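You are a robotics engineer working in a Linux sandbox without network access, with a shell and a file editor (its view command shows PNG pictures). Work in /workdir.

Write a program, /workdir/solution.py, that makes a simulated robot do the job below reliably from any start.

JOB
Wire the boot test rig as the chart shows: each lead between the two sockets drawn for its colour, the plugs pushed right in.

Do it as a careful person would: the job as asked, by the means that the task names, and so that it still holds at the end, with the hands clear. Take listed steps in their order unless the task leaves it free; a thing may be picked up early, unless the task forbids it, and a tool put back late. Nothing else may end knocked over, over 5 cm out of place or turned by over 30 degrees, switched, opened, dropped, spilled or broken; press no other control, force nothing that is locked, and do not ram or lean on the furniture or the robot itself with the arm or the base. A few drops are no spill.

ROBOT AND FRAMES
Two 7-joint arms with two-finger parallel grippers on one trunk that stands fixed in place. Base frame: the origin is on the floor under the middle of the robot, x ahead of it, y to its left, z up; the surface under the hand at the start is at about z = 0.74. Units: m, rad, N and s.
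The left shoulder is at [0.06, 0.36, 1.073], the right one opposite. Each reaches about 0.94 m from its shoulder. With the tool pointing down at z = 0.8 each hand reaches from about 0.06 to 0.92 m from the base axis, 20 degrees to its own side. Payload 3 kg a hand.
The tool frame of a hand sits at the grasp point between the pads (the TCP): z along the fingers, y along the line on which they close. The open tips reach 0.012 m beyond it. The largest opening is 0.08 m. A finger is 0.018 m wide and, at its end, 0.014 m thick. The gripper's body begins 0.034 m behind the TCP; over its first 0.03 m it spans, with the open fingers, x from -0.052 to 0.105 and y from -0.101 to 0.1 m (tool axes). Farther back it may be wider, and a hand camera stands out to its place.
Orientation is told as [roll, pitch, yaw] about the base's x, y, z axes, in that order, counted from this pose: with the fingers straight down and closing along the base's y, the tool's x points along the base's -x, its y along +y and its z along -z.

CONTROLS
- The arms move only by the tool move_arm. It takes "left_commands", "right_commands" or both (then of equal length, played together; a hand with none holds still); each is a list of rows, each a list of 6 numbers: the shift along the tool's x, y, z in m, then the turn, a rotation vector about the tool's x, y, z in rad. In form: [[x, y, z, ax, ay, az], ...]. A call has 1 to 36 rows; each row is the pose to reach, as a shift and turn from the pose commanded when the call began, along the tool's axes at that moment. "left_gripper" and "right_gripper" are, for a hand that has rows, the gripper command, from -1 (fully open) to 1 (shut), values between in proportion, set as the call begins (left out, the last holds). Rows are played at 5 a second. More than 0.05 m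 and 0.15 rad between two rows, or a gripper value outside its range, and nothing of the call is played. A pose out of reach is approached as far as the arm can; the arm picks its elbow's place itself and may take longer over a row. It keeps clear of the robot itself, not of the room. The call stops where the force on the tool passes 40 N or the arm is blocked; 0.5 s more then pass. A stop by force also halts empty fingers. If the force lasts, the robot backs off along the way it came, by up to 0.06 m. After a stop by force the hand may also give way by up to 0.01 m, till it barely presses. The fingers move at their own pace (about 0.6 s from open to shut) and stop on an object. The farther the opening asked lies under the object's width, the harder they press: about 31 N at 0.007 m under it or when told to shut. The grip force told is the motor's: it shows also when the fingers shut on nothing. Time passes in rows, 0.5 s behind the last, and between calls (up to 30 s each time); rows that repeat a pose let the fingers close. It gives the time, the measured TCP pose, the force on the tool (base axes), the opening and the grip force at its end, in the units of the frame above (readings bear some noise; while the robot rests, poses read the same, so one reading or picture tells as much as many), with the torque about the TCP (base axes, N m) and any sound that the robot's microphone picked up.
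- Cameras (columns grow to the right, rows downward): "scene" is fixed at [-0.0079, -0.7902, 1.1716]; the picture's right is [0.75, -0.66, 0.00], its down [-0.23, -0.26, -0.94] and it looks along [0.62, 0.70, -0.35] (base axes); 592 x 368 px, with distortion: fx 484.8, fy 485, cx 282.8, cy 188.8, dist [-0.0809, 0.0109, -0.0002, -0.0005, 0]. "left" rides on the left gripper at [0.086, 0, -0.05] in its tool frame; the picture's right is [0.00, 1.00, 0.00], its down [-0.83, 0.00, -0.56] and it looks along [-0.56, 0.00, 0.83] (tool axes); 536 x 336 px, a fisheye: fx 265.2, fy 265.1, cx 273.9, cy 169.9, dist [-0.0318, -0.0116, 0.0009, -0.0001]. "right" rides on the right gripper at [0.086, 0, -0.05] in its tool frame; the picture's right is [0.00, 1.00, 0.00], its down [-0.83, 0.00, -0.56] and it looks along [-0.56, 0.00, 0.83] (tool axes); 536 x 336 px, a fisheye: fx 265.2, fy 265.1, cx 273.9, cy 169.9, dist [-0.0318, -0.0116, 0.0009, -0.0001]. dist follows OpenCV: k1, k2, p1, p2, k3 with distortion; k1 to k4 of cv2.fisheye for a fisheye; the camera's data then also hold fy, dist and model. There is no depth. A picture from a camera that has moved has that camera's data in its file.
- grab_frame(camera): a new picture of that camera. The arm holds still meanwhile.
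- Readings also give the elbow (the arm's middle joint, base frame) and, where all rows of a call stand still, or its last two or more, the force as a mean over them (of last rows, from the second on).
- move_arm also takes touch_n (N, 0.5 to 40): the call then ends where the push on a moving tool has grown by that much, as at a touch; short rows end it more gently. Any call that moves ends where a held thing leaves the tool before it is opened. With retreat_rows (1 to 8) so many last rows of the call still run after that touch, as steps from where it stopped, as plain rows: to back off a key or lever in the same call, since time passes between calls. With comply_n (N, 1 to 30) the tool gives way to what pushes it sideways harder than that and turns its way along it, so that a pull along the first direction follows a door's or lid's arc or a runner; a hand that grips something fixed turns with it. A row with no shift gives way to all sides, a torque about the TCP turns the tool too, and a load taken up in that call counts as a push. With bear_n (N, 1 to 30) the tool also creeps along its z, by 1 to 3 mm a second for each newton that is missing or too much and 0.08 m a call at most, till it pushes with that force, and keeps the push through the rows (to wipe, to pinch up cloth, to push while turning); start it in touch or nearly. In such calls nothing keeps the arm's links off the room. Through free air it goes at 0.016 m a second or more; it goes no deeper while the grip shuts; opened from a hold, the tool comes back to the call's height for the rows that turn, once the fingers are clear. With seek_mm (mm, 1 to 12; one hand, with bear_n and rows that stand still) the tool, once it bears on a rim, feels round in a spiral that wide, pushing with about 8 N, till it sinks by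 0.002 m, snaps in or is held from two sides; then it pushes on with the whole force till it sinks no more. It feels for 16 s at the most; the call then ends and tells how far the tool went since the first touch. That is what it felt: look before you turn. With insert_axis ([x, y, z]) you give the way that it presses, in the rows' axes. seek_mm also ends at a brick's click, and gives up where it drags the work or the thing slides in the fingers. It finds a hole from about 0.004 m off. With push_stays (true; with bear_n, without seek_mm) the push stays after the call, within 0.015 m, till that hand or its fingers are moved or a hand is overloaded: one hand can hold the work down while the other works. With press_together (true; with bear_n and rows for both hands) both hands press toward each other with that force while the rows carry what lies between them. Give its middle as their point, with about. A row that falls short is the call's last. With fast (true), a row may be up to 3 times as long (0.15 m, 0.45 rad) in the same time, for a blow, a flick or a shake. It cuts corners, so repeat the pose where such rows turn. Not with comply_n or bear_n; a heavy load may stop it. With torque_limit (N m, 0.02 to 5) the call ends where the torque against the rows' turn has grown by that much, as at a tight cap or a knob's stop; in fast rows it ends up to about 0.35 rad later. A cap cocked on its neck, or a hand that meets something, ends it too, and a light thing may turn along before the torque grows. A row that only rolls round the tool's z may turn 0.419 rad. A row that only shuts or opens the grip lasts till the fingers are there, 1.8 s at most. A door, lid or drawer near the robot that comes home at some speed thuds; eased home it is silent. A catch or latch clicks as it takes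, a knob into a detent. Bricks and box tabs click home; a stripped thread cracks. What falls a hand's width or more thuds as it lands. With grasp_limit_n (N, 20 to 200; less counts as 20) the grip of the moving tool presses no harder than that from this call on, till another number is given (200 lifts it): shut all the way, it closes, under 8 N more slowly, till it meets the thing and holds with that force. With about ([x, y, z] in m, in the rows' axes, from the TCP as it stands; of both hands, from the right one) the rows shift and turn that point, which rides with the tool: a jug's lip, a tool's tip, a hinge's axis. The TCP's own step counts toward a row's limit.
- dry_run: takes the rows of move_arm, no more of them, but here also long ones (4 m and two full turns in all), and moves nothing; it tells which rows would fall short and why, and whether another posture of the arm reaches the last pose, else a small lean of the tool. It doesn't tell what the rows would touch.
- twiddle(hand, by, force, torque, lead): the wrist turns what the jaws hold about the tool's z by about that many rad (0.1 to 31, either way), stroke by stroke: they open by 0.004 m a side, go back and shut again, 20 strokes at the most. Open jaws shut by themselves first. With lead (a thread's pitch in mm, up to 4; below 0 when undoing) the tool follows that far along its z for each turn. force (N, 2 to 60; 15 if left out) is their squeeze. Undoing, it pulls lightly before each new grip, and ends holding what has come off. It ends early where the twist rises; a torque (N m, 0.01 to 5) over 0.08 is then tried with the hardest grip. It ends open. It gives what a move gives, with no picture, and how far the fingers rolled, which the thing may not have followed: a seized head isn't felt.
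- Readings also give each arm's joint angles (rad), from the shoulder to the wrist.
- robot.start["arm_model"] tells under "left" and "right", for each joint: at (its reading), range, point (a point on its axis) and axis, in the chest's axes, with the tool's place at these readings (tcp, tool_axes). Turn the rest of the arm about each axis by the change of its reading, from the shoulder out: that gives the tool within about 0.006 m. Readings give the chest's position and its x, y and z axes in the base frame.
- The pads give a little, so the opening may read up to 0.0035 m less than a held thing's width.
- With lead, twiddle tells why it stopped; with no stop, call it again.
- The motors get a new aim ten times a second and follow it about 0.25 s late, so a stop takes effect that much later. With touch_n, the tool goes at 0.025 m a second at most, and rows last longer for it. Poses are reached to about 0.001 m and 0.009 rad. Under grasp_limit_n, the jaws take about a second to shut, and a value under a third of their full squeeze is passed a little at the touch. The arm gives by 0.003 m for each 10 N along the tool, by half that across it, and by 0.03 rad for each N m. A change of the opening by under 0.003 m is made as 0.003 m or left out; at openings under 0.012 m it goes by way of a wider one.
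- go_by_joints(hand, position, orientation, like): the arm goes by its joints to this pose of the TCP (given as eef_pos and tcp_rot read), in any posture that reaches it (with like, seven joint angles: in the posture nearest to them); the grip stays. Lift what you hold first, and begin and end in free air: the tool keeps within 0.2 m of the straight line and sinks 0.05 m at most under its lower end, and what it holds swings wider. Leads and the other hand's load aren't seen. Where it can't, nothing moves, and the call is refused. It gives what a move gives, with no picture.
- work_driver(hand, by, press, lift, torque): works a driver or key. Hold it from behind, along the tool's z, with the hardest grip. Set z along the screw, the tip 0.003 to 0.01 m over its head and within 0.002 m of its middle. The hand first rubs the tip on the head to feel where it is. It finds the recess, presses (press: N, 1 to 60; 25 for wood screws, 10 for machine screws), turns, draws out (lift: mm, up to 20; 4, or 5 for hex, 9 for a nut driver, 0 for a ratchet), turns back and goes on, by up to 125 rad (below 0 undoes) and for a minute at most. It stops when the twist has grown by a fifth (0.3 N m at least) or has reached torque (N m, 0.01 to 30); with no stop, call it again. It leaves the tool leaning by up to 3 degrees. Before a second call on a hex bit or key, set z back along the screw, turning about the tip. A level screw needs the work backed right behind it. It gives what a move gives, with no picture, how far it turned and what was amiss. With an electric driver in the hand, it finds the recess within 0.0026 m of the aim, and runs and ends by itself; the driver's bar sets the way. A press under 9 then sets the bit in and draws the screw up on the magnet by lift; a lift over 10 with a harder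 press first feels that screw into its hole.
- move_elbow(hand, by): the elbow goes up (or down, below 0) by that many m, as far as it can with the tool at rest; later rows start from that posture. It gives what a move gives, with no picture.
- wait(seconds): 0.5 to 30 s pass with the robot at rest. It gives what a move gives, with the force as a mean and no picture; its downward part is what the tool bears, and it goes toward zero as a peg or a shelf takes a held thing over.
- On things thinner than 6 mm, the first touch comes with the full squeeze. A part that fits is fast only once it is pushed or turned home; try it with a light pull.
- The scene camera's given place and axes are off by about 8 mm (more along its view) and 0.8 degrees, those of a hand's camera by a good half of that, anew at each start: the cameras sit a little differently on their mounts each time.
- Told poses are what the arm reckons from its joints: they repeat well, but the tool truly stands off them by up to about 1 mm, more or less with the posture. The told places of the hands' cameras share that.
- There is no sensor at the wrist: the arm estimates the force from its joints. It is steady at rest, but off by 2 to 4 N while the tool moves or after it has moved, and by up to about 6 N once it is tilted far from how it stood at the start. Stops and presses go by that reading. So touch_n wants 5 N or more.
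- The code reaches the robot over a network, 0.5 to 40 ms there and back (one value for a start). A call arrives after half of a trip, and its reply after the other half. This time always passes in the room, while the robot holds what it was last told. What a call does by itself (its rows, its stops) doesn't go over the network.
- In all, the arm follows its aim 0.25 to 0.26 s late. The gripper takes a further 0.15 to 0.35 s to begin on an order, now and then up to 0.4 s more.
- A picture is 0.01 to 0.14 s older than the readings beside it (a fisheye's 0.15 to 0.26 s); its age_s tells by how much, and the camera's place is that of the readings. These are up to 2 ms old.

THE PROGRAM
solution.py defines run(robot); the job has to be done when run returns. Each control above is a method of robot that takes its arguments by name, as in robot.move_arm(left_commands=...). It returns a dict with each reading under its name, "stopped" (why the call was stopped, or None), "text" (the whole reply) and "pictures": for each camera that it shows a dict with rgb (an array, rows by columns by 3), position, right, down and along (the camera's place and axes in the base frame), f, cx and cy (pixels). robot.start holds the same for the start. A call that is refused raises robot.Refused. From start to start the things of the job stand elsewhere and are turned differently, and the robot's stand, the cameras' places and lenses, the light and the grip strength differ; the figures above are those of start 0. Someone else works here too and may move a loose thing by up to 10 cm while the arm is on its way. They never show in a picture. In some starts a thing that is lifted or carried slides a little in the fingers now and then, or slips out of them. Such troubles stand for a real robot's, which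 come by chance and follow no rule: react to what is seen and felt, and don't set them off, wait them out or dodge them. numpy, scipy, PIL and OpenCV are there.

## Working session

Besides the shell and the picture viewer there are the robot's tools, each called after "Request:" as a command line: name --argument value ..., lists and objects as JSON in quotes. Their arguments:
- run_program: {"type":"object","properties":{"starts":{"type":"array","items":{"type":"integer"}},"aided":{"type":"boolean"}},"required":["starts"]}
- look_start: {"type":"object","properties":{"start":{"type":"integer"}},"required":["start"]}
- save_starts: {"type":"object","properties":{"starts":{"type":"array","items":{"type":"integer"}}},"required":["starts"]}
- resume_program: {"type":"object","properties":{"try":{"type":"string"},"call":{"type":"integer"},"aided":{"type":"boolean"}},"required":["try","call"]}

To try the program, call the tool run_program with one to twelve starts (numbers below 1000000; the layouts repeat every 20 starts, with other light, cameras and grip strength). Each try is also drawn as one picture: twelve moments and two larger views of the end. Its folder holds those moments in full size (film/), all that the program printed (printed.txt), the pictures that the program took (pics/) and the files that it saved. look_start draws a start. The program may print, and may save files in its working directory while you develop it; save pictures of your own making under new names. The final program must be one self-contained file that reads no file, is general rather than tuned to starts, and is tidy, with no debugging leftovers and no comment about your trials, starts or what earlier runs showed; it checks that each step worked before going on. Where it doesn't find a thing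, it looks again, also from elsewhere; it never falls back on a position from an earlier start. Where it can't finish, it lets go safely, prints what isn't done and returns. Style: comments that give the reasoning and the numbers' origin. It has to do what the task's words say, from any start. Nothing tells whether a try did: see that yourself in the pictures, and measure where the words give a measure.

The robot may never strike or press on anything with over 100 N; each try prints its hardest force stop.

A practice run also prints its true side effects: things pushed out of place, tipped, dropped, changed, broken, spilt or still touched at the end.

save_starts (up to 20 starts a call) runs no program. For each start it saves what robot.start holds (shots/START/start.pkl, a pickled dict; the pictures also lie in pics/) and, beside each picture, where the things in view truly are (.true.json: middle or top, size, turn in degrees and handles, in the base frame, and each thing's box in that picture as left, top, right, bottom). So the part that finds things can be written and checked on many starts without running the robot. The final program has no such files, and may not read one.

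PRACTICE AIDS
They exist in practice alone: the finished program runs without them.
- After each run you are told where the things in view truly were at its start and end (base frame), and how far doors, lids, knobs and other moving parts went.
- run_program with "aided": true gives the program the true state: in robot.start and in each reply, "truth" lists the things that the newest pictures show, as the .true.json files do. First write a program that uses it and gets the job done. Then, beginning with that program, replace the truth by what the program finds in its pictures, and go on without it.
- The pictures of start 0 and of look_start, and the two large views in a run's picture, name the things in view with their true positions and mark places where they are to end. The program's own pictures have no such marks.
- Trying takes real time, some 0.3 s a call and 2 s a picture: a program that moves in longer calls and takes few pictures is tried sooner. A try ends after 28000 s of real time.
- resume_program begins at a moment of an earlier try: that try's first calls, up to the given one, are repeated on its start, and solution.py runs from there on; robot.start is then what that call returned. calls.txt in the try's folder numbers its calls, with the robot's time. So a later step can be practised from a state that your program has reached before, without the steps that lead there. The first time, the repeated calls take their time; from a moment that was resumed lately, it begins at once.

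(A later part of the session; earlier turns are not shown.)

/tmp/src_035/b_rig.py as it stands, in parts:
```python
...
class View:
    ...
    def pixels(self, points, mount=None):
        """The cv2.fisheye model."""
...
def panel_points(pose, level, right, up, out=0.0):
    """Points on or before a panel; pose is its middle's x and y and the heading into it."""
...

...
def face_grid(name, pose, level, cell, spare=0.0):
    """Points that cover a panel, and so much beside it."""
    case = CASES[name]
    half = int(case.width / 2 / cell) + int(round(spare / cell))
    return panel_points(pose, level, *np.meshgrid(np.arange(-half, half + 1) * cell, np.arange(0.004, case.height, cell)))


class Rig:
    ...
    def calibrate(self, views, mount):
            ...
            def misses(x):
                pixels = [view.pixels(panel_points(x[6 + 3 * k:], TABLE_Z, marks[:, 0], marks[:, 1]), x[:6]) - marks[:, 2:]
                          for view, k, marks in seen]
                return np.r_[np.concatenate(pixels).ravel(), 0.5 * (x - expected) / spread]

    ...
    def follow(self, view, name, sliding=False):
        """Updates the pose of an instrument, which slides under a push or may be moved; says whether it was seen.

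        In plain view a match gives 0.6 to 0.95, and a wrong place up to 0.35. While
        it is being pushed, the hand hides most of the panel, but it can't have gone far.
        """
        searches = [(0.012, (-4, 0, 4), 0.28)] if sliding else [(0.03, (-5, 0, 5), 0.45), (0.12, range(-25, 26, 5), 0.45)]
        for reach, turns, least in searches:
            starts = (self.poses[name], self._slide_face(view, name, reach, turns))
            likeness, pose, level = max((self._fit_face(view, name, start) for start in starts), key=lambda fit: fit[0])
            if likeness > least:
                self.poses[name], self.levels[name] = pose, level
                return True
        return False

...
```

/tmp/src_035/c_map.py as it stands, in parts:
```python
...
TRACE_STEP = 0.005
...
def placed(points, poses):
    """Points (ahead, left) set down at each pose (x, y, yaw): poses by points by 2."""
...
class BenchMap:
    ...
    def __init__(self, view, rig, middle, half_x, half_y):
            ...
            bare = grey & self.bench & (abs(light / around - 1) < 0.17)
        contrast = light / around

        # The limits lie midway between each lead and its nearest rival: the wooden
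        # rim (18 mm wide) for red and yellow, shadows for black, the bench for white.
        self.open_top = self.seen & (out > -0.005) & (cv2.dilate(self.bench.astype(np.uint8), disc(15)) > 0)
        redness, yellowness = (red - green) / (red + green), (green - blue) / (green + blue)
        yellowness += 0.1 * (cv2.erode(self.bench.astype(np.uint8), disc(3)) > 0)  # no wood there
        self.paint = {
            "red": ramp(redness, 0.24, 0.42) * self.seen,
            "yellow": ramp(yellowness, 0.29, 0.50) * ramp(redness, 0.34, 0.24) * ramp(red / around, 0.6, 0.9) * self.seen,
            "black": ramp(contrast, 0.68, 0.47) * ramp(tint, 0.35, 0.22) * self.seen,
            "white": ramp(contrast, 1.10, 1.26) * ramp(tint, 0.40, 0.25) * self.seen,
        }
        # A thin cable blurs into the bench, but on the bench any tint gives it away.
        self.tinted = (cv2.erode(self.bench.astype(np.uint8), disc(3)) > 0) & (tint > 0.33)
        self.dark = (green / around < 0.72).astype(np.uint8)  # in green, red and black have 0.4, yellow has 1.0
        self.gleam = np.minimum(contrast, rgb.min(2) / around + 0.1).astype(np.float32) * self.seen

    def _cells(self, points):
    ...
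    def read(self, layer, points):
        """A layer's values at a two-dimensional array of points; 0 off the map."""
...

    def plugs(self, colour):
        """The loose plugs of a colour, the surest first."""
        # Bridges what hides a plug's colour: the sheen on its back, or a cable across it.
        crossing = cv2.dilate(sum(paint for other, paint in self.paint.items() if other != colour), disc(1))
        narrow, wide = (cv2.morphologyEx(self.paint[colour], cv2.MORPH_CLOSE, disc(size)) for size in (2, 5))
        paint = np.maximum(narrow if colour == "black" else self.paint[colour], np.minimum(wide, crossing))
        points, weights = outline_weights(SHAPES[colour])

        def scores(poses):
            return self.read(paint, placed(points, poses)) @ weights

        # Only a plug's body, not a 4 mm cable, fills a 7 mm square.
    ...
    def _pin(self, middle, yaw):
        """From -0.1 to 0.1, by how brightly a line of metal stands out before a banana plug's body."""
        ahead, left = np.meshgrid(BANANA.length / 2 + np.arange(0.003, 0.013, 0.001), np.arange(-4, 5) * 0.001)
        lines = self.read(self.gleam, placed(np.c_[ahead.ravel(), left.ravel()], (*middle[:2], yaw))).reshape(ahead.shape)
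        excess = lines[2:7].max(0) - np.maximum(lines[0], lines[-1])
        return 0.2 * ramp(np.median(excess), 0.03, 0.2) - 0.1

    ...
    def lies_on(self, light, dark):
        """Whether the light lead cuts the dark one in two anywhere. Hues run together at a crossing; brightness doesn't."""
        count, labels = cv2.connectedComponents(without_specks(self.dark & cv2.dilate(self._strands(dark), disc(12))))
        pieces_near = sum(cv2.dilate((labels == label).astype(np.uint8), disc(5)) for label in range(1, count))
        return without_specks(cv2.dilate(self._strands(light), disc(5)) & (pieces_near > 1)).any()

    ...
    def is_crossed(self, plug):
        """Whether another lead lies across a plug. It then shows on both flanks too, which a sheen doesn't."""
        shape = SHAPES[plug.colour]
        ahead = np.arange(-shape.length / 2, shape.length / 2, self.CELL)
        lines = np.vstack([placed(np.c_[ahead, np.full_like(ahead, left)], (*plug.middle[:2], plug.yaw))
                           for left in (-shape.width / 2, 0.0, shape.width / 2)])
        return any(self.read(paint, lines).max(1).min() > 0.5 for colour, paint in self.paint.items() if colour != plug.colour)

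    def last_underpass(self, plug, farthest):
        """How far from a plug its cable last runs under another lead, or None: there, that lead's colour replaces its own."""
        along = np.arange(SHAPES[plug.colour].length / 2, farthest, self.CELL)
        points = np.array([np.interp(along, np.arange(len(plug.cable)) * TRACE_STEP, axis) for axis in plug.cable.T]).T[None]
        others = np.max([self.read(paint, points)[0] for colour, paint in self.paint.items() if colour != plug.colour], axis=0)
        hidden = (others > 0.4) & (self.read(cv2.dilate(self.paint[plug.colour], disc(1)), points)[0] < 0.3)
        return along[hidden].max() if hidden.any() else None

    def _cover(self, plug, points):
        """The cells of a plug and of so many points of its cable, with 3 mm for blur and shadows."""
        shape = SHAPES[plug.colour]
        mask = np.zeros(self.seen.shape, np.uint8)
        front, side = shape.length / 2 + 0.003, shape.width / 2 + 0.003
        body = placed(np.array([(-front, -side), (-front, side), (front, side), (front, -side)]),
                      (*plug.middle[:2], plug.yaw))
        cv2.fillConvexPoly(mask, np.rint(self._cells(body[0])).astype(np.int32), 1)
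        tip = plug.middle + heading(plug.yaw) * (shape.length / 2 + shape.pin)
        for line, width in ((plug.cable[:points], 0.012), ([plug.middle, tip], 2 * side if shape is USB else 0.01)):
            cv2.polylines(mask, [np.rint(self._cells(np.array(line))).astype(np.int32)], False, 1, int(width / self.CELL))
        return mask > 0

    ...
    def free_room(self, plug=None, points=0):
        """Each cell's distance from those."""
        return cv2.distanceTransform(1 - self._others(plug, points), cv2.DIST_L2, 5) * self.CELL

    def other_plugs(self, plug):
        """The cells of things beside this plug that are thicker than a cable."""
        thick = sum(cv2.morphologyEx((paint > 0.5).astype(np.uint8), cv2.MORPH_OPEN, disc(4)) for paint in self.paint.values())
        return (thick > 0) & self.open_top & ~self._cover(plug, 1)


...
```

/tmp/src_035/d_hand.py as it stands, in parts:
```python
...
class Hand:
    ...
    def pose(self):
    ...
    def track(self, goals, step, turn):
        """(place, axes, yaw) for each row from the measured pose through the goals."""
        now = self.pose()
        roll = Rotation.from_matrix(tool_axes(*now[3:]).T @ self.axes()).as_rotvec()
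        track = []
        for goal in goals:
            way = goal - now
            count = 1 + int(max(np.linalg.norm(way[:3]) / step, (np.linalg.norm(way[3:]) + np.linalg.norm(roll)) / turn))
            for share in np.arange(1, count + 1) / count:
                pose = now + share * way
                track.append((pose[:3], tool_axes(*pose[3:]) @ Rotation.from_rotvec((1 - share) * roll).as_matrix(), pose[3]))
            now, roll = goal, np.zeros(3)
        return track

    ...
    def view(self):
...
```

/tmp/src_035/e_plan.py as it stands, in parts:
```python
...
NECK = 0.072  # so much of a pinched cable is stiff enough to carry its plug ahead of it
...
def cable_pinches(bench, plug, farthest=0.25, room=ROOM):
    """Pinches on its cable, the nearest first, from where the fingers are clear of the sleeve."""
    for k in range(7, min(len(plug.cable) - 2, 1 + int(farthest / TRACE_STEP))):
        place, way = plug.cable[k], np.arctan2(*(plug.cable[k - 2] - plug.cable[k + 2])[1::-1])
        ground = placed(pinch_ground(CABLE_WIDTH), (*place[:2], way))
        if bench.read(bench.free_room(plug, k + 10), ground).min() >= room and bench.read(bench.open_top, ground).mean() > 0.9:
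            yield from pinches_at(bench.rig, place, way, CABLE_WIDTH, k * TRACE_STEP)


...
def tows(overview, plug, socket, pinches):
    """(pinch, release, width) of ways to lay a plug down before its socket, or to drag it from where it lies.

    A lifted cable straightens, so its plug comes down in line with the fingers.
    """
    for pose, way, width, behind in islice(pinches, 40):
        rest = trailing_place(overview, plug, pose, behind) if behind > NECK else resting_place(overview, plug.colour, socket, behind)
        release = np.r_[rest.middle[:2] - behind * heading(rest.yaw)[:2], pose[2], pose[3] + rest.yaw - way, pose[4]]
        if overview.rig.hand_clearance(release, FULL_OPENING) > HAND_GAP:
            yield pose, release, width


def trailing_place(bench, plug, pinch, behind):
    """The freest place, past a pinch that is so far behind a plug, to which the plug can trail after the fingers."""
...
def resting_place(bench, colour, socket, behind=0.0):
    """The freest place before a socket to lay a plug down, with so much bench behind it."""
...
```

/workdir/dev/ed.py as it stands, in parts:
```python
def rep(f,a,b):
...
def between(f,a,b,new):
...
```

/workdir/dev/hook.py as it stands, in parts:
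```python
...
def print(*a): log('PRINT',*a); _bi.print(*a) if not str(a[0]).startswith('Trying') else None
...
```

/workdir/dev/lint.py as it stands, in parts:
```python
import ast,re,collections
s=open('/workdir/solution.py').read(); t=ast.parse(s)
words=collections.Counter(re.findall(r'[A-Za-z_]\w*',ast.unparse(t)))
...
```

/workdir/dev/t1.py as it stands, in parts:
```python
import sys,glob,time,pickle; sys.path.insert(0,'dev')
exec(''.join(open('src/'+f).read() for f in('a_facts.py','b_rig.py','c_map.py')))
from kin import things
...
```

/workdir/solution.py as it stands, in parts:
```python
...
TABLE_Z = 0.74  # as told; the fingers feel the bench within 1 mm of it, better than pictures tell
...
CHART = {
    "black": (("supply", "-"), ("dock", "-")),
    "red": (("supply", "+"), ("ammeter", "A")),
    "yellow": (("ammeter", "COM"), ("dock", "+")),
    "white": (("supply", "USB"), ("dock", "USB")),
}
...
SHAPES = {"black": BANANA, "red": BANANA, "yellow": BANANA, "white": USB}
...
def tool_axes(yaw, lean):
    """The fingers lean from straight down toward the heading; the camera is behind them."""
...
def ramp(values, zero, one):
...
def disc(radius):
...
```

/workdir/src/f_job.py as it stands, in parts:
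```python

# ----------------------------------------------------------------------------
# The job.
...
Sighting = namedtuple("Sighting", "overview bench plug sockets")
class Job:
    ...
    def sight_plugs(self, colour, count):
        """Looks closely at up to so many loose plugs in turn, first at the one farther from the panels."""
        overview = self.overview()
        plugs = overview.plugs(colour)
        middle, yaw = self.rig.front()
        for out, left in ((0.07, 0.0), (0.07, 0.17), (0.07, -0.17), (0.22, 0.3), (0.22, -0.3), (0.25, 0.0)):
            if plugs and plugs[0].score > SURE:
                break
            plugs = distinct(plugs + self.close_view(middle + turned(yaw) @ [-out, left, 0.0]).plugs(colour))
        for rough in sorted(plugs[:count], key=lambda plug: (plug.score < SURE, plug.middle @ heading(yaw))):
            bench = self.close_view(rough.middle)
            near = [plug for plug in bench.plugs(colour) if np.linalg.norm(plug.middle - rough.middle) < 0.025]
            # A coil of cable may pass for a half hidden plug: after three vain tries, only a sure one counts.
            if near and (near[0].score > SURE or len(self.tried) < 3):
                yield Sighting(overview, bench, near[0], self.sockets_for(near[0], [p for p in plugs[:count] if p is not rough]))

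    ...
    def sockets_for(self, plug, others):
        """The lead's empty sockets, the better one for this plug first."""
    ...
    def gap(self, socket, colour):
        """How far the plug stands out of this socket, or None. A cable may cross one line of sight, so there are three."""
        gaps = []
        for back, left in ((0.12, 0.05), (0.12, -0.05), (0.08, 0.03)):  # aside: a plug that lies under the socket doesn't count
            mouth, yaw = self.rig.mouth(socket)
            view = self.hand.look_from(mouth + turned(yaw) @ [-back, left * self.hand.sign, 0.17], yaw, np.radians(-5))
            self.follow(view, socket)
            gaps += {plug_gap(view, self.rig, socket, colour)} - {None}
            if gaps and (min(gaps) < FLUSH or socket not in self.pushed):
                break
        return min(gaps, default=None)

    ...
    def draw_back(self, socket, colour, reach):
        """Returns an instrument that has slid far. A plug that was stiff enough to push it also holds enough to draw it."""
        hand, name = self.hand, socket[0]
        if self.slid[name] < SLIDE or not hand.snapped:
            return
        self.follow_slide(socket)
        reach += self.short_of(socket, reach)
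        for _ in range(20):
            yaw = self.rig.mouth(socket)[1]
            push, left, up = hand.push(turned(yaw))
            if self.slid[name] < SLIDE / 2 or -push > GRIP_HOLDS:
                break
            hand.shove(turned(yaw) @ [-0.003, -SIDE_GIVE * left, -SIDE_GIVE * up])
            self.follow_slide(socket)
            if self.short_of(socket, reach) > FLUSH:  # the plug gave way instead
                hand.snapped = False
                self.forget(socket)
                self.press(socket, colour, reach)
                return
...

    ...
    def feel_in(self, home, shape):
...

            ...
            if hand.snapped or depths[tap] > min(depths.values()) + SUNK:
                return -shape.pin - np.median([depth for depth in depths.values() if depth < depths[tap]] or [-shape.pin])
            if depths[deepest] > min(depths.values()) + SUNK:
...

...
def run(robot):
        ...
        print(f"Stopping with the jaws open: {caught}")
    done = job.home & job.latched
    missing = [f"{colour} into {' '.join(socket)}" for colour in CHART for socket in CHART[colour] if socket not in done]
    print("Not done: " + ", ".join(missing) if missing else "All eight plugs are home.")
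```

```bash
cd /workdir && cat > /tmp/e.py <<'EOF'
exec(open('dev/ed.py').read())
B,C,D,E,F='b_rig.py','c_map.py','d_hand.py','e_plan.py','f_job.py'
rep(B,'''    return panel_points(pose, level, *np.meshgrid(np.arange(-half, half + 1) * cell, np.arange(0.004, case.height, cell)))''',
'''    right, up = np.meshgrid(np.arange(-half, half + 1) * cell, np.arange(0.004, case.height, cell))
    return panel_points(pose, level, right, up)''')
rep(B,'''                pixels = [view.pixels(panel_points(x[6 + 3 * k:], TABLE_Z, marks[:, 0], marks[:, 1]), x[:6]) - marks[:, 2:]''',
'''                pixels = [view.pixels(panel_points(x[6 + 3 * k:], TABLE_Z, *marks.T[:2]), x[:6]) - marks[:, 2:]''')
rep(B,'''        searches = [(0.012, (-4, 0, 4), 0.28)] if sliding else [(0.03, (-5, 0, 5), 0.45), (0.12, range(-25, 26, 5), 0.45)]
        for reach, turns, least in searches:''','''        pushed, near, far = (0.012, (-4, 0, 4), 0.28), (0.03, (-5, 0, 5), 0.45), (0.12, range(-25, 26, 5), 0.45)
        for reach, turns, least in [pushed] if sliding else [near, far]:''')
rep(C,'''        self.paint = {
            "red": ramp(redness, 0.24, 0.42) * self.seen,
            "yellow": ramp(yellowness, 0.29, 0.50) * ramp(redness, 0.34, 0.24) * ramp(red / around, 0.6, 0.9) * self.seen,
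            "black": ramp(contrast, 0.68, 0.47) * ramp(tint, 0.35, 0.22) * self.seen,
            "white": ramp(contrast, 1.10, 1.26) * ramp(tint, 0.40, 0.25) * self.seen,
        }
''','''        paints = {
            "red": ramp(redness, 0.24, 0.42),
            "yellow": ramp(yellowness, 0.29, 0.50) * ramp(redness, 0.34, 0.24) * ramp(red / around, 0.6, 0.9),
            "black": ramp(contrast, 0.68, 0.47) * ramp(tint, 0.35, 0.22),
            "white": ramp(contrast, 1.10, 1.26) * ramp(tint, 0.40, 0.25),
        }
        self.paint = {colour: paint * self.seen for colour, paint in paints.items()}
''')
rep(C,'''        lines = self.read(self.gleam, placed(np.c_[ahead.ravel(), left.ravel()], (*middle[:2], yaw))).reshape(ahead.shape)
''','''        points = placed(np.c_[ahead.ravel(), left.ravel()], (*middle[:2], yaw))
        lines = self.read(self.gleam, points).reshape(ahead.shape)
''')
rep(C,'''        """Whether the light lead cuts the dark one in two anywhere. Hues run together at a crossing; brightness doesn't."""''',
'''        """Whether the light lead cuts the dark one in two. Hues run together at a crossing; brightness doesn't."""''')
rep(C,'''    def plugs(self, colour):
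''','''    def _rivals(self, colour):
        """The layers of the other leads."""
        return [paint for other, paint in self.paint.items() if other != colour]

    def plugs(self, colour):
''')
rep(C,'''cv2.dilate(sum(paint for other, paint in self.paint.items() if other != colour), disc(1))''','''cv2.dilate(sum(self._rivals(colour)), disc(1))''')
rep(C,'''> 0.5 for colour, paint in self.paint.items() if colour != plug.colour)''','''> 0.5 for paint in self._rivals(plug.colour))''')
between(C,'''        """How far from a plug its cable last runs under''','''        hidden = (others > 0.4)''','''        """How far from a plug its cable last runs under another lead, whose colour then replaces its own; or None."""
        along = np.arange(SHAPES[plug.colour].length / 2, farthest, self.CELL)
        traced = np.arange(len(plug.cable)) * TRACE_STEP
        points = np.array([np.interp(along, traced, axis) for axis in plug.cable.T]).T[None]
        others = np.max([self.read(paint, points)[0] for paint in self._rivals(plug.colour)], axis=0)
''')
rep(C,'''            cv2.polylines(mask, [np.rint(self._cells(np.array(line))).astype(np.int32)], False, 1, int(width / self.CELL))''',
'''            cells = np.rint(self._cells(np.array(line))).astype(np.int32)
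            cv2.polylines(mask, [cells], False, 1, int(width / self.CELL))''')
rep(C,'''        thick = sum(cv2.morphologyEx((paint > 0.5).astype(np.uint8), cv2.MORPH_OPEN, disc(4)) for paint in self.paint.values())''',
'''        thick = sum(cv2.morphologyEx((paint > 0.5).astype(np.uint8), cv2.MORPH_OPEN, disc(4))
                    for paint in self.paint.values())''')
rep(C,'''        """Each cell's distance from those."""''','''        """Each cell's distance from any lead, apart from a plug with so many points of its cable."""''')
rep(D,'''            count = 1 + int(max(np.linalg.norm(way[:3]) / step, (np.linalg.norm(way[3:]) + np.linalg.norm(roll)) / turn))''',
'''            angle = np.linalg.norm(way[3:]) + np.linalg.norm(roll)
            count = 1 + int(max(np.linalg.norm(way[:3]) / step, angle / turn))''')
rep(D,'''                track.append((pose[:3], tool_axes(*pose[3:]) @ Rotation.from_rotvec((1 - share) * roll).as_matrix(), pose[3]))''',
'''                axes = tool_axes(*pose[3:]) @ Rotation.from_rotvec((1 - share) * roll).as_matrix()
                track.append((pose[:3], axes, pose[3]))''')
rep(E,'''        if bench.read(bench.free_room(plug, k + 10), ground).min() >= room and bench.read(bench.open_top, ground).mean() > 0.9:''',
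'''        in_view = bench.read(bench.open_top, ground).mean() > 0.9
        if in_view and bench.read(bench.free_room(plug, k + 10), ground).min() >= room:''')
rep(E,'''        rest = trailing_place(overview, plug, pose, behind) if behind > NECK else resting_place(overview, plug.colour, socket, behind)
''','''        if behind > NECK:
            rest = trailing_place(overview, plug, pose, behind)
        else:
            rest = resting_place(overview, plug.colour, socket, behind)
''')
rep(F,'''                yield Sighting(overview, bench, near[0], self.sockets_for(near[0], [p for p in plugs[:count] if p is not rough]))''',
'''                others = [plug for plug in plugs[:count] if plug is not rough]
                yield Sighting(overview, bench, near[0], self.sockets_for(near[0], others))''')
rep(F,'''        """How far the plug stands out of this socket, or None. A cable may cross one line of sight, so there are three."""
        gaps = []
        for back, left in ((0.12, 0.05), (0.12, -0.05), (0.08, 0.03)):  # aside: a plug that lies under the socket doesn't count
''','''        """How far the plug stands out of this socket, or None.

        A cable may cross one line of sight, so there are three. They come
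        from aside, so that a plug that lies under the socket doesn't count.
        """
        gaps = []
        for back, left in ((0.12, 0.05), (0.12, -0.05), (0.08, 0.03)):
''')
rep(F,'''"""Returns an instrument that has slid far. A plug that was stiff enough to push it also holds enough to draw it."""''',
'''"""Returns an instrument that has slid far. A plug stiff enough to push it also holds enough to draw it."""''')
rep(F,'''                return -shape.pin - np.median([depth for depth in depths.values() if depth < depths[tap]] or [-shape.pin])''',
'''                on_rim = [depth for depth in depths.values() if depth < depths[tap]]
                return -shape.pin - np.median(on_rim) if on_rim else 0.0''')
rep(F,'''    done = job.home & job.latched
    missing = [f"{colour} into {' '.join(socket)}" for colour in CHART for socket in CHART[colour] if socket not in done]
''','''    missing = [f"{colour} into {' '.join(socket)}" for colour, sockets in CHART.items()
               for socket in sockets if socket not in job.home & job.latched]
''')
EOF
python /tmp/e.py; dev/mk.sh final; python dev/lint.py; grep -n -B3 -A3 "^# -----" solution.py | grep -c "" ; python - <<'EOF'
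import re
s=open('/workdir/solution.py').read().split('\n')
for i,l in enumerate(s):
    if l.startswith('# ------') and not s[i-1].startswith('#'): print(i+1,repr(s[i-2][:40]),repr(s[i-1]))
EOF
```

```text
1719 solution.py
unused local search row
69
20 'TABLE_Z = 0.74  # as told; the fingers f' ''
75 'LEAD_LENGTHS = {"black": 0.62, "red": 0.' ''
153 '' ''
461 '' ''
788 '' ''
969 '' ''
1146 '' ''
```

```bash
cd /workdir && rm -rf /tmp/src_036; cp -r src /tmp/src_036; cp solution.py /tmp/final_036.py; md5sum solution.py
```

```text
2a303181fb26be1fd37f05152e86218a  solution.py
```

Request:
run_program --starts '[104,2208,311,54412,514,80615,716,430818,90010,12345,777009,31407]'

```text
start 104: the program ran to its end; ended at 1428 s after 670 calls; force stops 2, the hardest at 40 N; side effects: none; picture: runs/036_start104/film.png
truly, at the start (base frame, m): black lead middle [0.52, 0.312, 0.743]; black test plug middle [0.461, 0.151, 0.746], turned -12.0 degrees; black test plug middle [0.507, 0.141, 0.746], turned -12.0 degrees; red lead middle [0.527, -0.15, 0.743]; red test plug middle [0.481, -0.044, 0.746], turned 33.0 degrees; red test plug middle [0.521, -0.017, 0.746], turned 33.0 degrees; yellow lead middle [0.407, 0.164, 0.743]; yellow test plug middle [0.39, 0.035, 0.746], turned 3.0 degrees; yellow test plug middle [0.438, 0.038, 0.746], turned 3.0 degrees; white lead middle [0.428, -0.232, 0.742]; white data plug middle [0.358, -0.079, 0.744], turned 16.0 degrees; white data plug middle [0.404, -0.066, 0.744], turned 16.0 degrees; boot dock middle [0.632, -0.225, 0.774], turned -108.0 degrees; bench supply middle [0.666, 0.14, 0.787], turned -88.0 degrees; ammeter middle [0.65, -0.046, 0.782], turned -96.0 degrees; wiring chart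 middle [0.888, -0.08, 0.917], turned -102.0 degrees
truly, at the end (base frame, m): black lead middle [0.434, -0.017, 0.751]; black test plug middle [0.571, -0.211, 0.774], turned 75.0 degrees; black test plug middle [0.575, 0.154, 0.774], turned 93.0 degrees; red lead middle [0.46, 0.061, 0.758]; red test plug middle [0.579, 0.079, 0.774], turned -87.0 degrees; red test plug middle [0.582, -0.01, 0.774], turned -88.0 degrees; yellow lead middle [0.459, -0.108, 0.76]; yellow test plug middle [0.583, -0.171, 0.774], turned 75.0 degrees; yellow test plug middle [0.583, -0.052, 0.774], turned 92.0 degrees; white lead middle [0.461, -0.035, 0.769]; white data plug middle [0.568, 0.191, 0.774], turned -83.0 degrees; white data plug middle [0.556, -0.253, 0.774], turned -108.0 degrees
Trying again: the yellow plug did not snap in
Trying again: the yellow plug is not in its socket
All eight plugs are home.

start 2208: the program ran to its end; ended at 826 s after 359 calls; force stops 0; side effects: none; picture: runs/036_start2208/film.png
truly, at the start (base frame, m): black lead middle [0.476, 0.366, 0.743]; black test plug middle [0.51, 0.198, 0.746], turned 19.0 degrees; black test plug middle [0.555, 0.213, 0.746], turned 19.0 degrees; red lead middle [0.508, -0.053, 0.743]; red test plug middle [0.496, 0.077, 0.746], turned -6.0 degrees; red test plug middle [0.544, 0.072, 0.746], turned -6.0 degrees; yellow lead middle [0.384, 0.26, 0.743]; yellow test plug middle [0.365, 0.132, 0.746], turned 2.0 degrees; yellow test plug middle [0.413, 0.134, 0.746], turned 2.0 degrees; white lead middle [0.381, -0.236, 0.742]; white data plug middle [0.394, -0.068, 0.744], turned -13.0 degrees; white data plug middle [0.441, -0.079, 0.744], turned -13.0 degrees; boot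 dock middle [0.708, -0.099, 0.774], turned -87.0 degrees; ammeter middle [0.695, 0.061, 0.782], turned -86.0 degrees; bench supply middle [0.704, 0.233, 0.787], turned -88.0 degrees; wiring chart middle [0.925, 0.079, 0.917], turned -87.0 degrees
truly, at the end (base frame, m): black lead middle [0.476, 0.069, 0.75]; black test plug middle [0.624, -0.1, 0.774], turned 92.0 degrees; black test plug middle [0.611, 0.249, 0.774], turned 92.0 degrees; red lead middle [0.485, 0.125, 0.755]; red test plug middle [0.614, 0.173, 0.774], turned -88.0 degrees; red test plug middle [0.602, 0.099, 0.774], turned -87.0 degrees; yellow lead middle [0.495, -0.024, 0.757]; yellow test plug middle [0.622, -0.058, 0.774], turned 92.0 degrees; yellow test plug middle [0.606, 0.057, 0.774], turned 93.0 degrees; white lead middle [0.528, 0.075, 0.76]; white data plug middle [0.621, -0.144, 0.774], turned -91.0 degrees; white data plug middle [0.607, 0.287, 0.774], turned -88.0 degrees; pink phone body middle [0.435, -0.912, 0.758], turned -88.0 degrees; white pad middle [0.531, -0.908, 0.757], turned -88.0 degrees
All eight plugs are home.

start 311: the program ran to its end; ended at 867 s after 392 calls; force stops 0; side effects: none; picture: runs/036_start311/film.png
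truly, at the start (base frame, m): black lead middle [0.527, 0.272, 0.744]; black test plug middle [0.536, 0.098, 0.746], turned 2.0 degrees; black test plug middle [0.58, 0.112, 0.746], turned 12.0 degrees; red lead middle [0.505, -0.217, 0.744]; red test plug middle [0.536, -0.095, 0.746], turned -23.0 degrees; red test plug middle [0.579, -0.106, 0.746], turned -21.0 degrees; yellow lead middle [0.484, 0.261, 0.743]; yellow test plug middle [0.427, 0.145, 0.746], turned -13.0 degrees; yellow test plug middle [0.474, 0.132, 0.746], turned -14.0 degrees; white lead middle [0.477, -0.219, 0.744]; white data plug middle [0.419, -0.061, 0.744], turned 12.0 degrees; white data plug middle [0.466, -0.051, 0.744], turned 10.0 degrees; boot dock middle [0.728, -0.167, 0.774], turned -105.0 degrees; ammeter middle [0.758, -0.002, 0.782], turned -95.0 degrees; bench supply middle [0.765, 0.168, 0.787], turned -90.0 degrees
truly, at the end (base frame, m): black lead middle [0.523, 0.041, 0.752]; black test plug middle [0.648, -0.149, 0.774], turned 78.0 degrees; black test plug middle [0.675, 0.187, 0.774], turned 90.0 degrees; red lead middle [0.554, 0.055, 0.757]; red test plug middle [0.674, 0.111, 0.774], turned -89.0 degrees; red test plug middle [0.672, 0.048, 0.774], turned -95.0 degrees; yellow lead middle [0.54, -0.05, 0.758]; yellow test plug middle [0.657, -0.109, 0.774], turned 78.0 degrees; yellow test plug middle [0.668, 0.006, 0.774], turned 85.0 degrees; white lead middle [0.555, 0.026, 0.756]; white data plug middle [0.636, -0.192, 0.774], turned -104.0 degrees; white data plug middle [0.67, 0.224, 0.774], turned -88.0 degrees
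All eight plugs are home.

start 54412: the program ran to its end; ended at 854 s after 377 calls; force stops 1, the hardest at 40 N; side effects: none; picture: runs/036_start54412/film.png
truly, at the start (base frame, m): black lead middle [0.528, 0.282, 0.743]; black test plug middle [0.582, 0.119, 0.746], turned 26.0 degrees; black test plug middle [0.625, 0.14, 0.746], turned 26.0 degrees; red lead middle [0.619, -0.176, 0.743]; red test plug middle [0.54, -0.073, 0.746], turned 27.0 degrees; red test plug middle [0.582, -0.051, 0.746], turned 27.0 degrees; yellow lead middle [0.485, 0.121, 0.743]; yellow test plug middle [0.475, -0.008, 0.746], turned 7.0 degrees; yellow test plug middle [0.523, -0.003, 0.746], turned 7.0 degrees; white lead middle [0.399, -0.289, 0.722]; white data plug middle [0.449, -0.133, 0.744], turned -26.0 degrees; white data plug middle [0.491, -0.155, 0.744], turned -28.0 degrees; boot dock middle [0.789, -0.192, 0.774], turned -90.0 degrees; ammeter middle [0.764, -0.035, 0.782], turned -92.0 degrees; bench supply middle [0.782, 0.149, 0.787], turned -86.0 degrees
truly, at the end (base frame, m): black lead middle [0.659, 0.052, 0.767]; black test plug middle [0.69, 0.161, 0.774], turned 94.0 degrees; black test plug middle [0.699, -0.19, 0.774], turned 90.0 degrees; red lead middle [0.572, 0.042, 0.754]; red test plug middle [0.695, 0.085, 0.774], turned -86.0 degrees; red test plug middle [0.697, 0.013, 0.774], turned -95.0 degrees; yellow lead middle [0.573, -0.086, 0.757]; yellow test plug middle [0.698, -0.148, 0.774], turned 90.0 degrees; yellow test plug middle [0.694, -0.029, 0.774], turned 83.0 degrees; white lead middle [0.612, -0.02, 0.756]; white data plug middle [0.695, -0.235, 0.774], turned -91.0 degrees; white data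 plug middle [0.683, 0.199, 0.774], turned -86.0 degrees
All eight plugs are home.

start 514: the program ran to its end; ended at 801 s after 347 calls; force stops 0; side effects: none; picture: runs/036_start514/film.png
truly, at the start (base frame, m): black lead middle [0.5, 0.239, 0.743]; black test plug middle [0.539, 0.078, 0.746], turned 28.0 degrees; black test plug middle [0.589, 0.085, 0.746], turned 21.0 degrees; red lead middle [0.516, -0.198, 0.743]; red test plug middle [0.452, -0.083, 0.746], turned -5.0 degrees; red test plug middle [0.5, -0.087, 0.746], turned -5.0 degrees; yellow lead middle [0.446, 0.208, 0.744]; yellow test plug middle [0.444, 0.077, 0.746], turned 3.0 degrees; yellow test plug middle [0.469, 0.086, 0.746], turned 2.0 degrees; white lead middle [0.389, -0.337, 0.741]; white data plug middle [0.445, -0.178, 0.744], turned -27.0 degrees; white data plug middle [0.487, -0.201, 0.744], turned -27.0 degrees; boot dock middle [0.744, -0.247, 0.774], turned -95.0 degrees; ammeter middle [0.763, -0.088, 0.782], turned -94.0 degrees; bench supply middle [0.763, 0.078, 0.787], turned -96.0 degrees
truly, at the end (base frame, m): black lead middle [0.545, -0.056, 0.756]; black test plug middle [0.674, 0.106, 0.774], turned 85.0 degrees; black test plug middle [0.656, -0.237, 0.774], turned 84.0 degrees; red lead middle [0.58, -0.058, 0.755]; red test plug middle [0.667, 0.03, 0.774], turned -95.0 degrees; red test plug middle [0.675, -0.04, 0.774], turned -94.0 degrees; yellow lead middle [0.543, -0.131, 0.755]; yellow test plug middle [0.66, -0.195, 0.774], turned 85.0 degrees; yellow test plug middle [0.672, -0.082, 0.774], turned 86.0 degrees; white lead middle [0.54, -0.057, 0.756]; white data plug middle [0.674, 0.144, 0.774], turned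 -95.0 degrees; white data plug middle [0.647, -0.281, 0.775], turned -96.0 degrees
All eight plugs are home.

start 80615: the program ran to its end; ended at 805 s after 362 calls; force stops 0; side effects: none; picture: runs/036_start80615/film.png
truly, at the start (base frame, m): black lead middle [0.55, 0.281, 0.743]; black test plug middle [0.51, 0.114, 0.746], turned -5.0 degrees; black test plug middle [0.558, 0.11, 0.746], turned -5.0 degrees; red lead middle [0.582, -0.143, 0.743]; red test plug middle [0.551, -0.017, 0.746], turned 3.0 degrees; red test plug middle [0.599, -0.015, 0.746], turned 3.0 degrees; yellow lead middle [0.378, 0.155, 0.738]; yellow test plug middle [0.427, 0.035, 0.746], turned 34.0 degrees; yellow test plug middle [0.466, 0.062, 0.746], turned 34.0 degrees; white lead middle [0.445, -0.225, 0.742]; white data plug middle [0.448, -0.057, 0.744], turned -9.0 degrees; white data plug middle [0.495, -0.065, 0.744], turned -9.0 degrees; boot dock middle [0.759, -0.167, 0.774], turned -89.0 degrees; ammeter middle [0.759, -0.003, 0.782], turned -86.0 degrees; bench supply middle [0.74, 0.186, 0.787], turned -76.0 degrees
truly, at the end (base frame, m): black lead middle [0.536, -0.022, 0.751]; black test plug middle [0.698, -0.169, 0.774], turned 97.0 degrees; black test plug middle [0.648, 0.183, 0.774], turned 104.0 degrees; red lead middle [0.547, 0.053, 0.758]; red test plug middle [0.665, 0.109, 0.774], turned -76.0 degrees; red test plug middle [0.676, 0.036, 0.774], turned -88.0 degrees; yellow lead middle [0.565, -0.09, 0.759]; yellow test plug middle [0.693, -0.127, 0.774], turned 97.0 degrees; yellow test plug middle [0.677, -0.006, 0.774], turned 91.0 degrees; white lead middle [0.549, -0.022, 0.756]; white data plug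 middle [0.635, 0.218, 0.774], turned -74.0 degrees; white data plug middle [0.7, -0.213, 0.774], turned -85.0 degrees
All eight plugs are home.

start 716: the program ran to its end; ended at 1052 s after 458 calls; force stops 2, the hardest at 45 N; side effects: none; picture: runs/036_start716/film.png
truly, at the start (base frame, m): black lead middle [0.637, 0.214, 0.743]; black test plug middle [0.567, 0.057, 0.746], turned -16.0 degrees; black test plug middle [0.613, 0.044, 0.746], turned -16.0 degrees; red lead middle [0.603, -0.254, 0.743]; red test plug middle [0.535, -0.142, 0.746], turned 14.0 degrees; red test plug middle [0.581, -0.13, 0.746], turned 14.0 degrees; yellow lead middle [0.454, 0.092, 0.742]; yellow test plug middle [0.47, -0.037, 0.746], turned 18.0 degrees; yellow test plug middle [0.516, -0.022, 0.746], turned 18.0 degrees; white lead middle [0.564, -0.387, 0.742]; white data plug middle [0.51, -0.228, 0.744], turned 11.0 degrees; white data plug middle [0.557, -0.219, 0.744], turned 11.0 degrees; bench supply middle [0.783, 0.066, 0.787], turned -86.0 degrees; boot dock middle [0.803, -0.259, 0.774], turned -88.0 degrees
truly, at the end (base frame, m): black lead middle [0.595, -0.121, 0.757]; black test plug middle [0.706, 0.062, 0.774], turned 100.0 degrees; black test plug middle [0.716, -0.26, 0.774], turned 92.0 degrees; red lead middle [0.622, -0.095, 0.756]; red test plug middle [0.72, -0.013, 0.774], turned -80.0 degrees; red test plug middle [0.727, -0.059, 0.774], turned -90.0 degrees; yellow lead middle [0.642, -0.2, 0.77]; yellow test plug middle [0.725, -0.101, 0.774], turned 90.0 degrees; yellow test plug middle [0.714, -0.218, 0.774], turned -84.0 degrees; white lead middle [0.577, -0.111, 0.751]; white data plug middle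 [0.697, 0.098, 0.774], turned -78.0 degrees; white data plug middle [0.713, -0.304, 0.773], turned -92.0 degrees
Trying again: the red plug did not go into its socket
All eight plugs are home.

start 430818: the program ran to its end; ended at 917 s after 403 calls; force stops 0; side effects: none; picture: runs/036_start430818/film.png
truly, at the start (base frame, m): black lead middle [0.446, 0.122, 0.743]; black test plug middle [0.478, -0.044, 0.746], turned 19.0 degrees; black test plug middle [0.525, -0.033, 0.746], turned 20.0 degrees; red lead middle [0.469, -0.303, 0.743]; red test plug middle [0.481, -0.174, 0.746], turned -16.0 degrees; red test plug middle [0.527, -0.187, 0.746], turned -16.0 degrees; yellow lead middle [0.368, 0.179, 0.743]; yellow test plug middle [0.39, 0.05, 0.746], turned 18.0 degrees; yellow test plug middle [0.431, 0.069, 0.746], turned 23.0 degrees; white lead middle [0.328, -0.288, 0.74]; white data plug middle [0.374, -0.127, 0.744], turned -24.0 degrees; white data plug middle [0.418, -0.146, 0.744], turned -24.0 degrees; boot dock middle [0.673, -0.241, 0.774], turned -97.0 degrees; bench supply middle [0.706, 0.092, 0.787], turned -92.0 degrees; ammeter middle [0.697, -0.073, 0.782], turned -90.0 degrees
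truly, at the end (base frame, m): black lead middle [0.469, -0.035, 0.753]; black test plug middle [0.587, -0.231, 0.774], turned 84.0 degrees; black test plug middle [0.615, 0.114, 0.774], turned 89.0 degrees; red lead middle [0.492, -0.02, 0.755]; red test plug middle [0.615, 0.038, 0.774], turned -91.0 degrees; red test plug middle [0.609, -0.029, 0.774], turned -91.0 degrees; yellow lead middle [0.49, -0.129, 0.763]; yellow test plug middle [0.59, -0.189, 0.774], turned 85.0 degrees; yellow test plug middle [0.609, -0.071, 0.774], turned 89.0 degrees; white lead middle [0.476, -0.05, 0.753]; white data plug middle [0.613, 0.151, 0.774], turned -90.0 degrees; white data plug middle [0.578, -0.275, 0.774], turned -97.0 degrees
Trying again: the right hand stopped: out of reach
All eight plugs are home.

start 90010: the program ran to its end; ended at 1753 s after 852 calls; force stops 0; side effects: none; picture: runs/036_start90010/film.png
truly, at the start (base frame, m): black lead middle [0.486, 0.202, 0.744]; black test plug middle [0.441, 0.037, 0.746], turned -1.0 degrees; black test plug middle [0.489, 0.031, 0.746], turned -5.0 degrees; red lead middle [0.548, -0.302, 0.743]; red test plug middle [0.506, -0.193, 0.746], turned 30.0 degrees; red test plug middle [0.547, -0.169, 0.746], turned 30.0 degrees; yellow lead middle [0.446, 0.061, 0.744]; yellow test plug middle [0.371, -0.045, 0.746], turned -21.0 degrees; yellow test plug middle [0.414, -0.065, 0.746], turned -23.0 degrees; white lead middle [0.322, -0.305, 0.742]; white data plug middle [0.328, -0.137, 0.744], turned -10.0 degrees; white data plug middle [0.375, -0.146, 0.744], turned -10.0 degrees; bench supply middle [0.648, 0.051, 0.787], turned -81.0 degrees; boot dock middle [0.661,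 -0.3, 0.774], turned -99.0 degrees; ammeter middle [0.679, -0.131, 0.782], turned -94.0 degrees
truly, at the end (base frame, m): black lead middle [0.36, -0.011, 0.675]; black test plug middle [0.316, -0.021, 0.427], turned -23.0 degrees; black test plug middle [0.567, 0.054, 0.774], turned 102.0 degrees; red lead middle [0.493, -0.016, 0.766]; red test plug middle [0.583, -0.02, 0.774], turned -79.0 degrees; red test plug middle [0.588, -0.063, 0.774], turned -100.0 degrees; yellow lead middle [0.497, -0.102, 0.762]; yellow test plug middle [0.579, -0.242, 0.774], turned 80.0 degrees; yellow test plug middle [0.579, -0.104, 0.774], turned 79.0 degrees; white lead middle [0.437, -0.123, 0.755]; white data plug middle [0.557, 0.09, 0.774], turned -78.0 degrees; white data plug middle [0.562, -0.327, 0.774], turned -100.0 degrees
Trying again: the left hand stopped: stopped in row 21 (left hand): the force on the tool changed by as much as was asked; the commanded pose now lies on the row's line, as far along as the tool got
Trying again: the left hand stopped: stopped in row 28 (left hand): the force on the tool changed by as much as was asked; the commanded pose now lies on the row's line, as far along as the tool got
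Trying again: the left hand stopped: stopped in row 16 (left hand): the force on the tool changed by as much as was asked; the commanded pose now lies on the row's line, as far along as the tool got
Trying again: the fingers missed the lead, or caught another one too
Trying again: the fingers missed the lead, or caught another one too
Trying again: the fingers missed the lead, or caught another one too
Not done: black into dock -

start 12345: the program ran to its end; ended at 1434 s after 585 calls; force stops 0; side effects: none; picture: runs/036_start12345/film.png
truly, at the start (base frame, m): black lead middle [0.566, 0.239, 0.743]; black test plug middle [0.567, 0.068, 0.746], turned 8.0 degrees; black test plug middle [0.614, 0.074, 0.746], turned 8.0 degrees; red lead middle [0.611, -0.236, 0.743]; red test plug middle [0.588, -0.108, 0.746], turned -1.0 degrees; red test plug middle [0.636, -0.109, 0.746], turned -1.0 degrees; yellow lead middle [0.501, 0.224, 0.743]; yellow test plug middle [0.474, 0.098, 0.746], turned -1.0 degrees; yellow test plug middle [0.522, 0.096, 0.746], turned -1.0 degrees; white lead middle [0.553, -0.311, 0.742]; white data plug middle [0.49, -0.155, 0.744], turned 14.0 degrees; white data plug middle [0.536, -0.143, 0.744], turned 14.0 degrees; bench supply middle [0.74, 0.183, 0.787], turned -79.0 degrees; boot dock middle [0.79, -0.153, 0.774], turned -84.0 degrees
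truly, at the end (base frame, m): black lead middle [0.535, -0.011, 0.751]; black test plug middle [0.7, -0.161, 0.774], turned 96.0 degrees; black test plug middle [0.648, 0.185, 0.774], turned 101.0 degrees; red lead middle [0.549, 0.052, 0.77]; red test plug middle [0.662, 0.11, 0.774], turned -80.0 degrees; red test plug middle [0.675, 0.028, 0.774], turned 98.0 degrees; yellow lead middle [0.648, -0.069, 0.76]; yellow test plug middle [0.696, -0.119, 0.774], turned 96.0 degrees; yellow test plug middle [0.68, -0.014, 0.774], turned -82.0 degrees; white lead middle [0.608, 0.032, 0.773]; white data plug middle [0.701, -0.205, 0.774], turned 92.0 degrees; white data plug middle [0.636, 0.219, 0.774], turned 106.0 degrees
Trying again: the right hand stopped: stopped in row 5 (right hand): the force on the tool changed by as much as was asked; the commanded pose now lies on the row's line, as far along as the tool got
Trying again: a finger came down on something thicker than a cable
Trying again: the red plug is not held properly
All eight plugs are home.

start 777009: the program ran to its end; ended at 1266 s after 559 calls; force stops 0; side effects: none; picture: runs/036_start777009/film.png
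truly, at the start (base frame, m): black lead middle [0.571, 0.272, 0.743]; black test plug middle [0.545, 0.102, 0.746], turned -1.0 degrees; black test plug middle [0.593, 0.102, 0.746], turned 0.0 degrees; red lead middle [0.503, -0.144, 0.747]; red test plug middle [0.538, -0.028, 0.747], turned -31.0 degrees; red test plug middle [0.584, -0.034, 0.746], turned -30.0 degrees; yellow lead middle [0.498, 0.098, 0.743]; yellow test plug middle [0.438, -0.017, 0.746], turned -17.0 degrees; yellow test plug middle [0.484, -0.031, 0.746], turned -17.0 degrees; white lead middle [0.536, -0.271, 0.742]; white data plug middle [0.448, -0.123, 0.744], turned 26.0 degrees; white data plug middle [0.485, -0.117, 0.744], turned 19.0 degrees; boot dock middle [0.771, -0.203, 0.774], turned -90.0 degrees; ammeter middle [0.762, -0.04, 0.782], turned -91.0 degrees; bench supply middle [0.75, 0.139, 0.787], turned -84.0 degrees; wiring chart middle [0.977, -0.074, 0.917], turned -86.0 degrees
truly, at the end (base frame, m): black lead middle [0.571, -0.071, 0.767]; black test plug middle [0.658, 0.148, 0.774], turned 97.0 degrees; black test plug middle [0.681, -0.202, 0.774], turned 90.0 degrees; red lead middle [0.568, -0.008, 0.771]; red test plug middle [0.665, 0.072, 0.774], turned -84.0 degrees; red test plug middle [0.678, 0.006, 0.774], turned 88.0 degrees; yellow lead middle [0.557, 0.667, 0.749]; yellow test plug middle [0.542, 0.552, 0.746], turned 175.0 degrees; yellow test plug middle [0.54, 0.532, 0.758], turned 175.0 degrees; white lead middle [0.55, -0.034, 0.752]; white data plug middle [0.65, 0.185, 0.774], turned -83.0 degrees; white data plug middle [0.677, -0.247, 0.773], turned -91.0 degrees
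Not done: yellow into ammeter COM, yellow into dock +

start 31407: the program ran to its end; ended at 1779 s after 805 calls; force stops 1, the hardest at 75 N; side effects: none; picture: runs/036_start31407/film.png
truly, at the start (base frame, m): black lead middle [0.594, 0.153, 0.743]; black test plug middle [0.586, -0.019, 0.746], turned 7.0 degrees; black test plug middle [0.635, -0.014, 0.746], turned 6.0 degrees; red lead middle [0.616, -0.259, 0.743]; red test plug middle [0.592, -0.135, 0.746], turned 7.0 degrees; red test plug middle [0.64, -0.129, 0.746], turned 7.0 degrees; yellow lead middle [0.559, 0.147, 0.745]; yellow test plug middle [0.474, 0.047, 0.746], turned -30.0 degrees; yellow test plug middle [0.514, 0.027, 0.746], turned -30.0 degrees; white lead middle [0.49, -0.316, 0.742]; white data plug middle [0.475, -0.149, 0.744], turned -3.0 degrees; white data plug middle [0.523, -0.151, 0.744], turned -3.0 degrees; boot dock middle [0.741, -0.288, 0.774], turned -99.0 degrees; bench supply middle [0.783, 0.043, 0.787], turned -94.0 degrees; ammeter middle [0.796, -0.123, 0.782], turned -93.0 degrees
truly, at the end (base frame, m): black lead middle [0.577, -0.094, 0.757]; black test plug middle [0.699, 0.068, 0.774], turned -94.0 degrees; black test plug middle [0.659, -0.267, 0.774], turned -103.0 degrees; red lead middle [0.577, -0.044, 0.753]; red test plug middle [0.693, -0.008, 0.774], turned -94.0 degrees; red test plug middle [0.708, -0.077, 0.774], turned -93.0 degrees; yellow lead middle [0.592, -0.174, 0.767]; yellow test plug middle [0.668, -0.227, 0.774], turned 77.0 degrees; yellow test plug middle [0.706, -0.119, 0.774], turned 88.0 degrees; white lead middle [0.555, -0.091, 0.753]; white data plug middle [0.698, 0.105, 0.774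], turned -92.0 degrees; white data plug middle [0.645, -0.31, 0.774], turned -106.0 degrees
Trying again: a finger came down on something thicker than a cable
Trying again: a finger came down on something thicker than a cable
Trying again: the yellow plug did not go into its socket
Trying again: a finger came down on something thicker than a cable
All eight plugs are home.
```

View /workdir/runs/036_start777009/film.png

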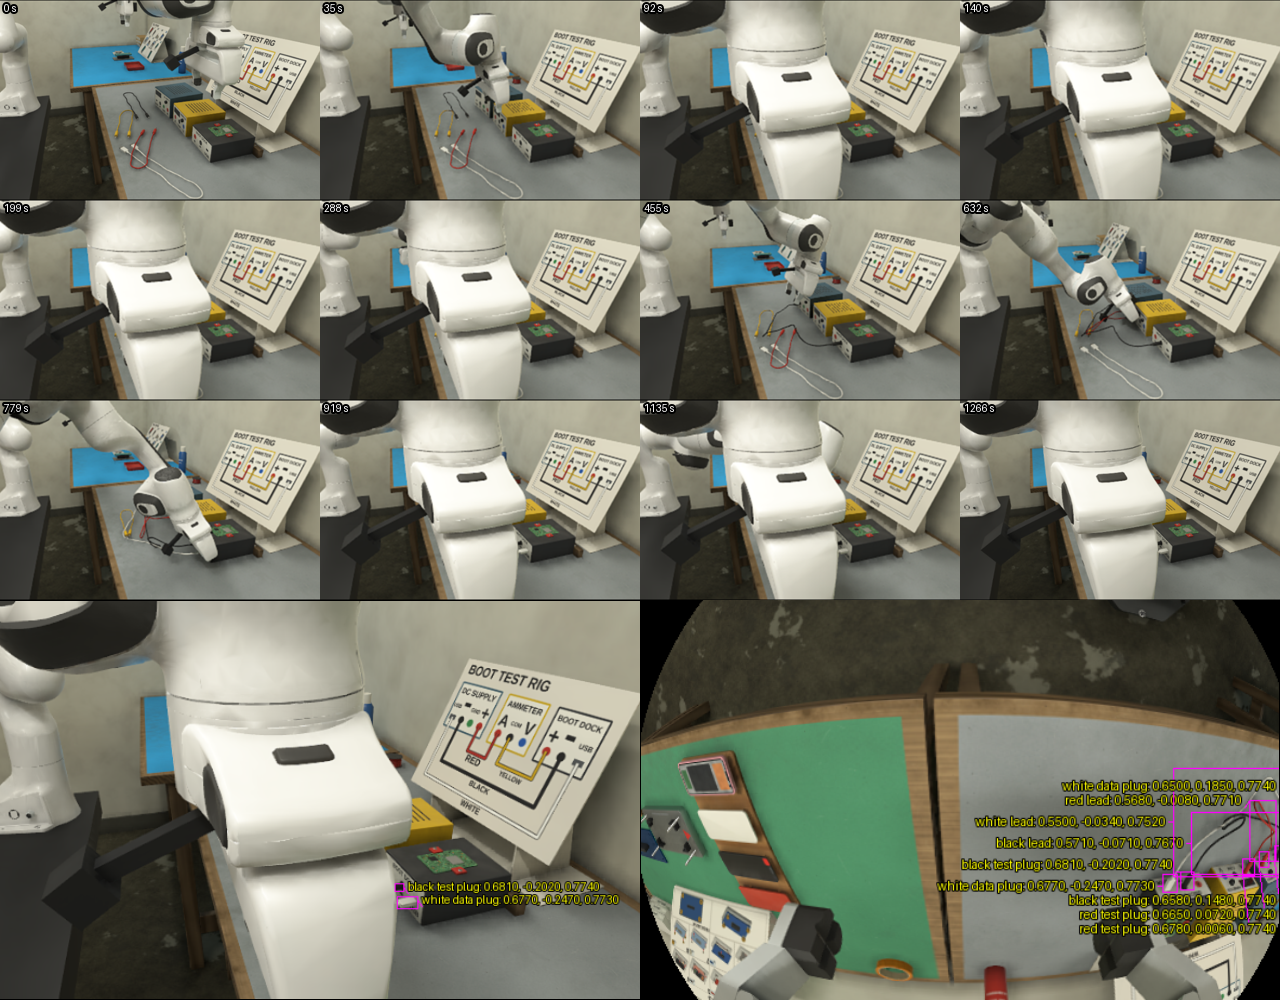

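```bash
cd /workdir && D=runs/036_start777009; ls $D; ls $D/pics | head -8; ls $D/pics | wc -l; head -5 $D/calls.txt | cut -c1-250; cat $D/pics/$(ls $D/pics | grep json | sed -n 20p) | tr -d ' \n' | cut -c1-600; echo; cat dev/lib.py
```

```text
calls.txt
film
film.png
pics
printed.txt
solution.py
000_left.json
000_left.png
000_right.json
000_right.png
000_scene.json
000_scene.png
005_left.json
005_left.png
276
1 1.2 s move_arm
2 4.2 s move_arm
3 7.1 s move_arm
4 7.2 s grab_frame
5 9.8 s move_arm
{"position":[0.4513,-0.0426,1.0918],"right":[-0.0214,0.9997,-0.0033],"down":[0.9127,0.0209,0.408],"along":[0.408,0.0057,-0.913],"f":265.2,"cx":273.9,"cy":169.9,"fy":265.1,"dist":[-0.0318,-0.0116,0.0009,-0.0001],"model":"fisheye","age_s":0.204}

import sys,glob,time,pickle,os
exec(''.join(open(f).read() for f in sorted(glob.glob('/workdir/src/*.py'))))
def load(f): return pickle.load(open(f,'rb'))
NM={'bench supply':'supply','ammeter':'ammeter','boot dock':'dock'}
def tpose(T): return {NM[t['name']]:np.r_[(np.array(t['centre'])-0.08*heading(np.radians(t['yaw']+90)))[:2],np.radians(t['yaw']+90)] for t in T if t['name'] in NM}
def restore(f):
    d=load(f); rig=Rig(); rig.__dict__.update(d['rig']); rig.faces={n:Face(0,f[0.002],f[0.001]) if isinstance(f,dict) else Face(*f) for n,f in rig.faces.items()}; return d,rig,View(d['pic'],d['mount'],d['last'][d['cam']+'_gripper_width'])
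def tool(d):
    h=d['cam']; return np.array(d['last'][h+'_eef_pos']),Rotation.from_euler('xyz',d['last'][h+'_tcp_rot']).as_matrix()@tool_axes(0,0)
def bmap(f):
    d,rig,view=restore(f); mid,yaw=rig.front()
    b=BenchMap(view,rig,mid+turned(yaw)@[-0.16,0,0],0.24,0.42) if 'overview' in f else BenchMap(view,rig,np.r_[view.place()[:2]+0.02*heading(yaw)[:2],0.74],0.18,0.22)
    xs,ys=[np.arange(n)*b.CELL+c for n,c in zip(b.seen.shape,b.corner)]
    b.im=np.clip(view.colours(np.stack(np.meshgrid(xs,ys,[b.level],indexing='ij'),-1)[:,:,0]),0,255).astype(np.uint8)[:,:,::-1].copy()
    return d,rig,b
```

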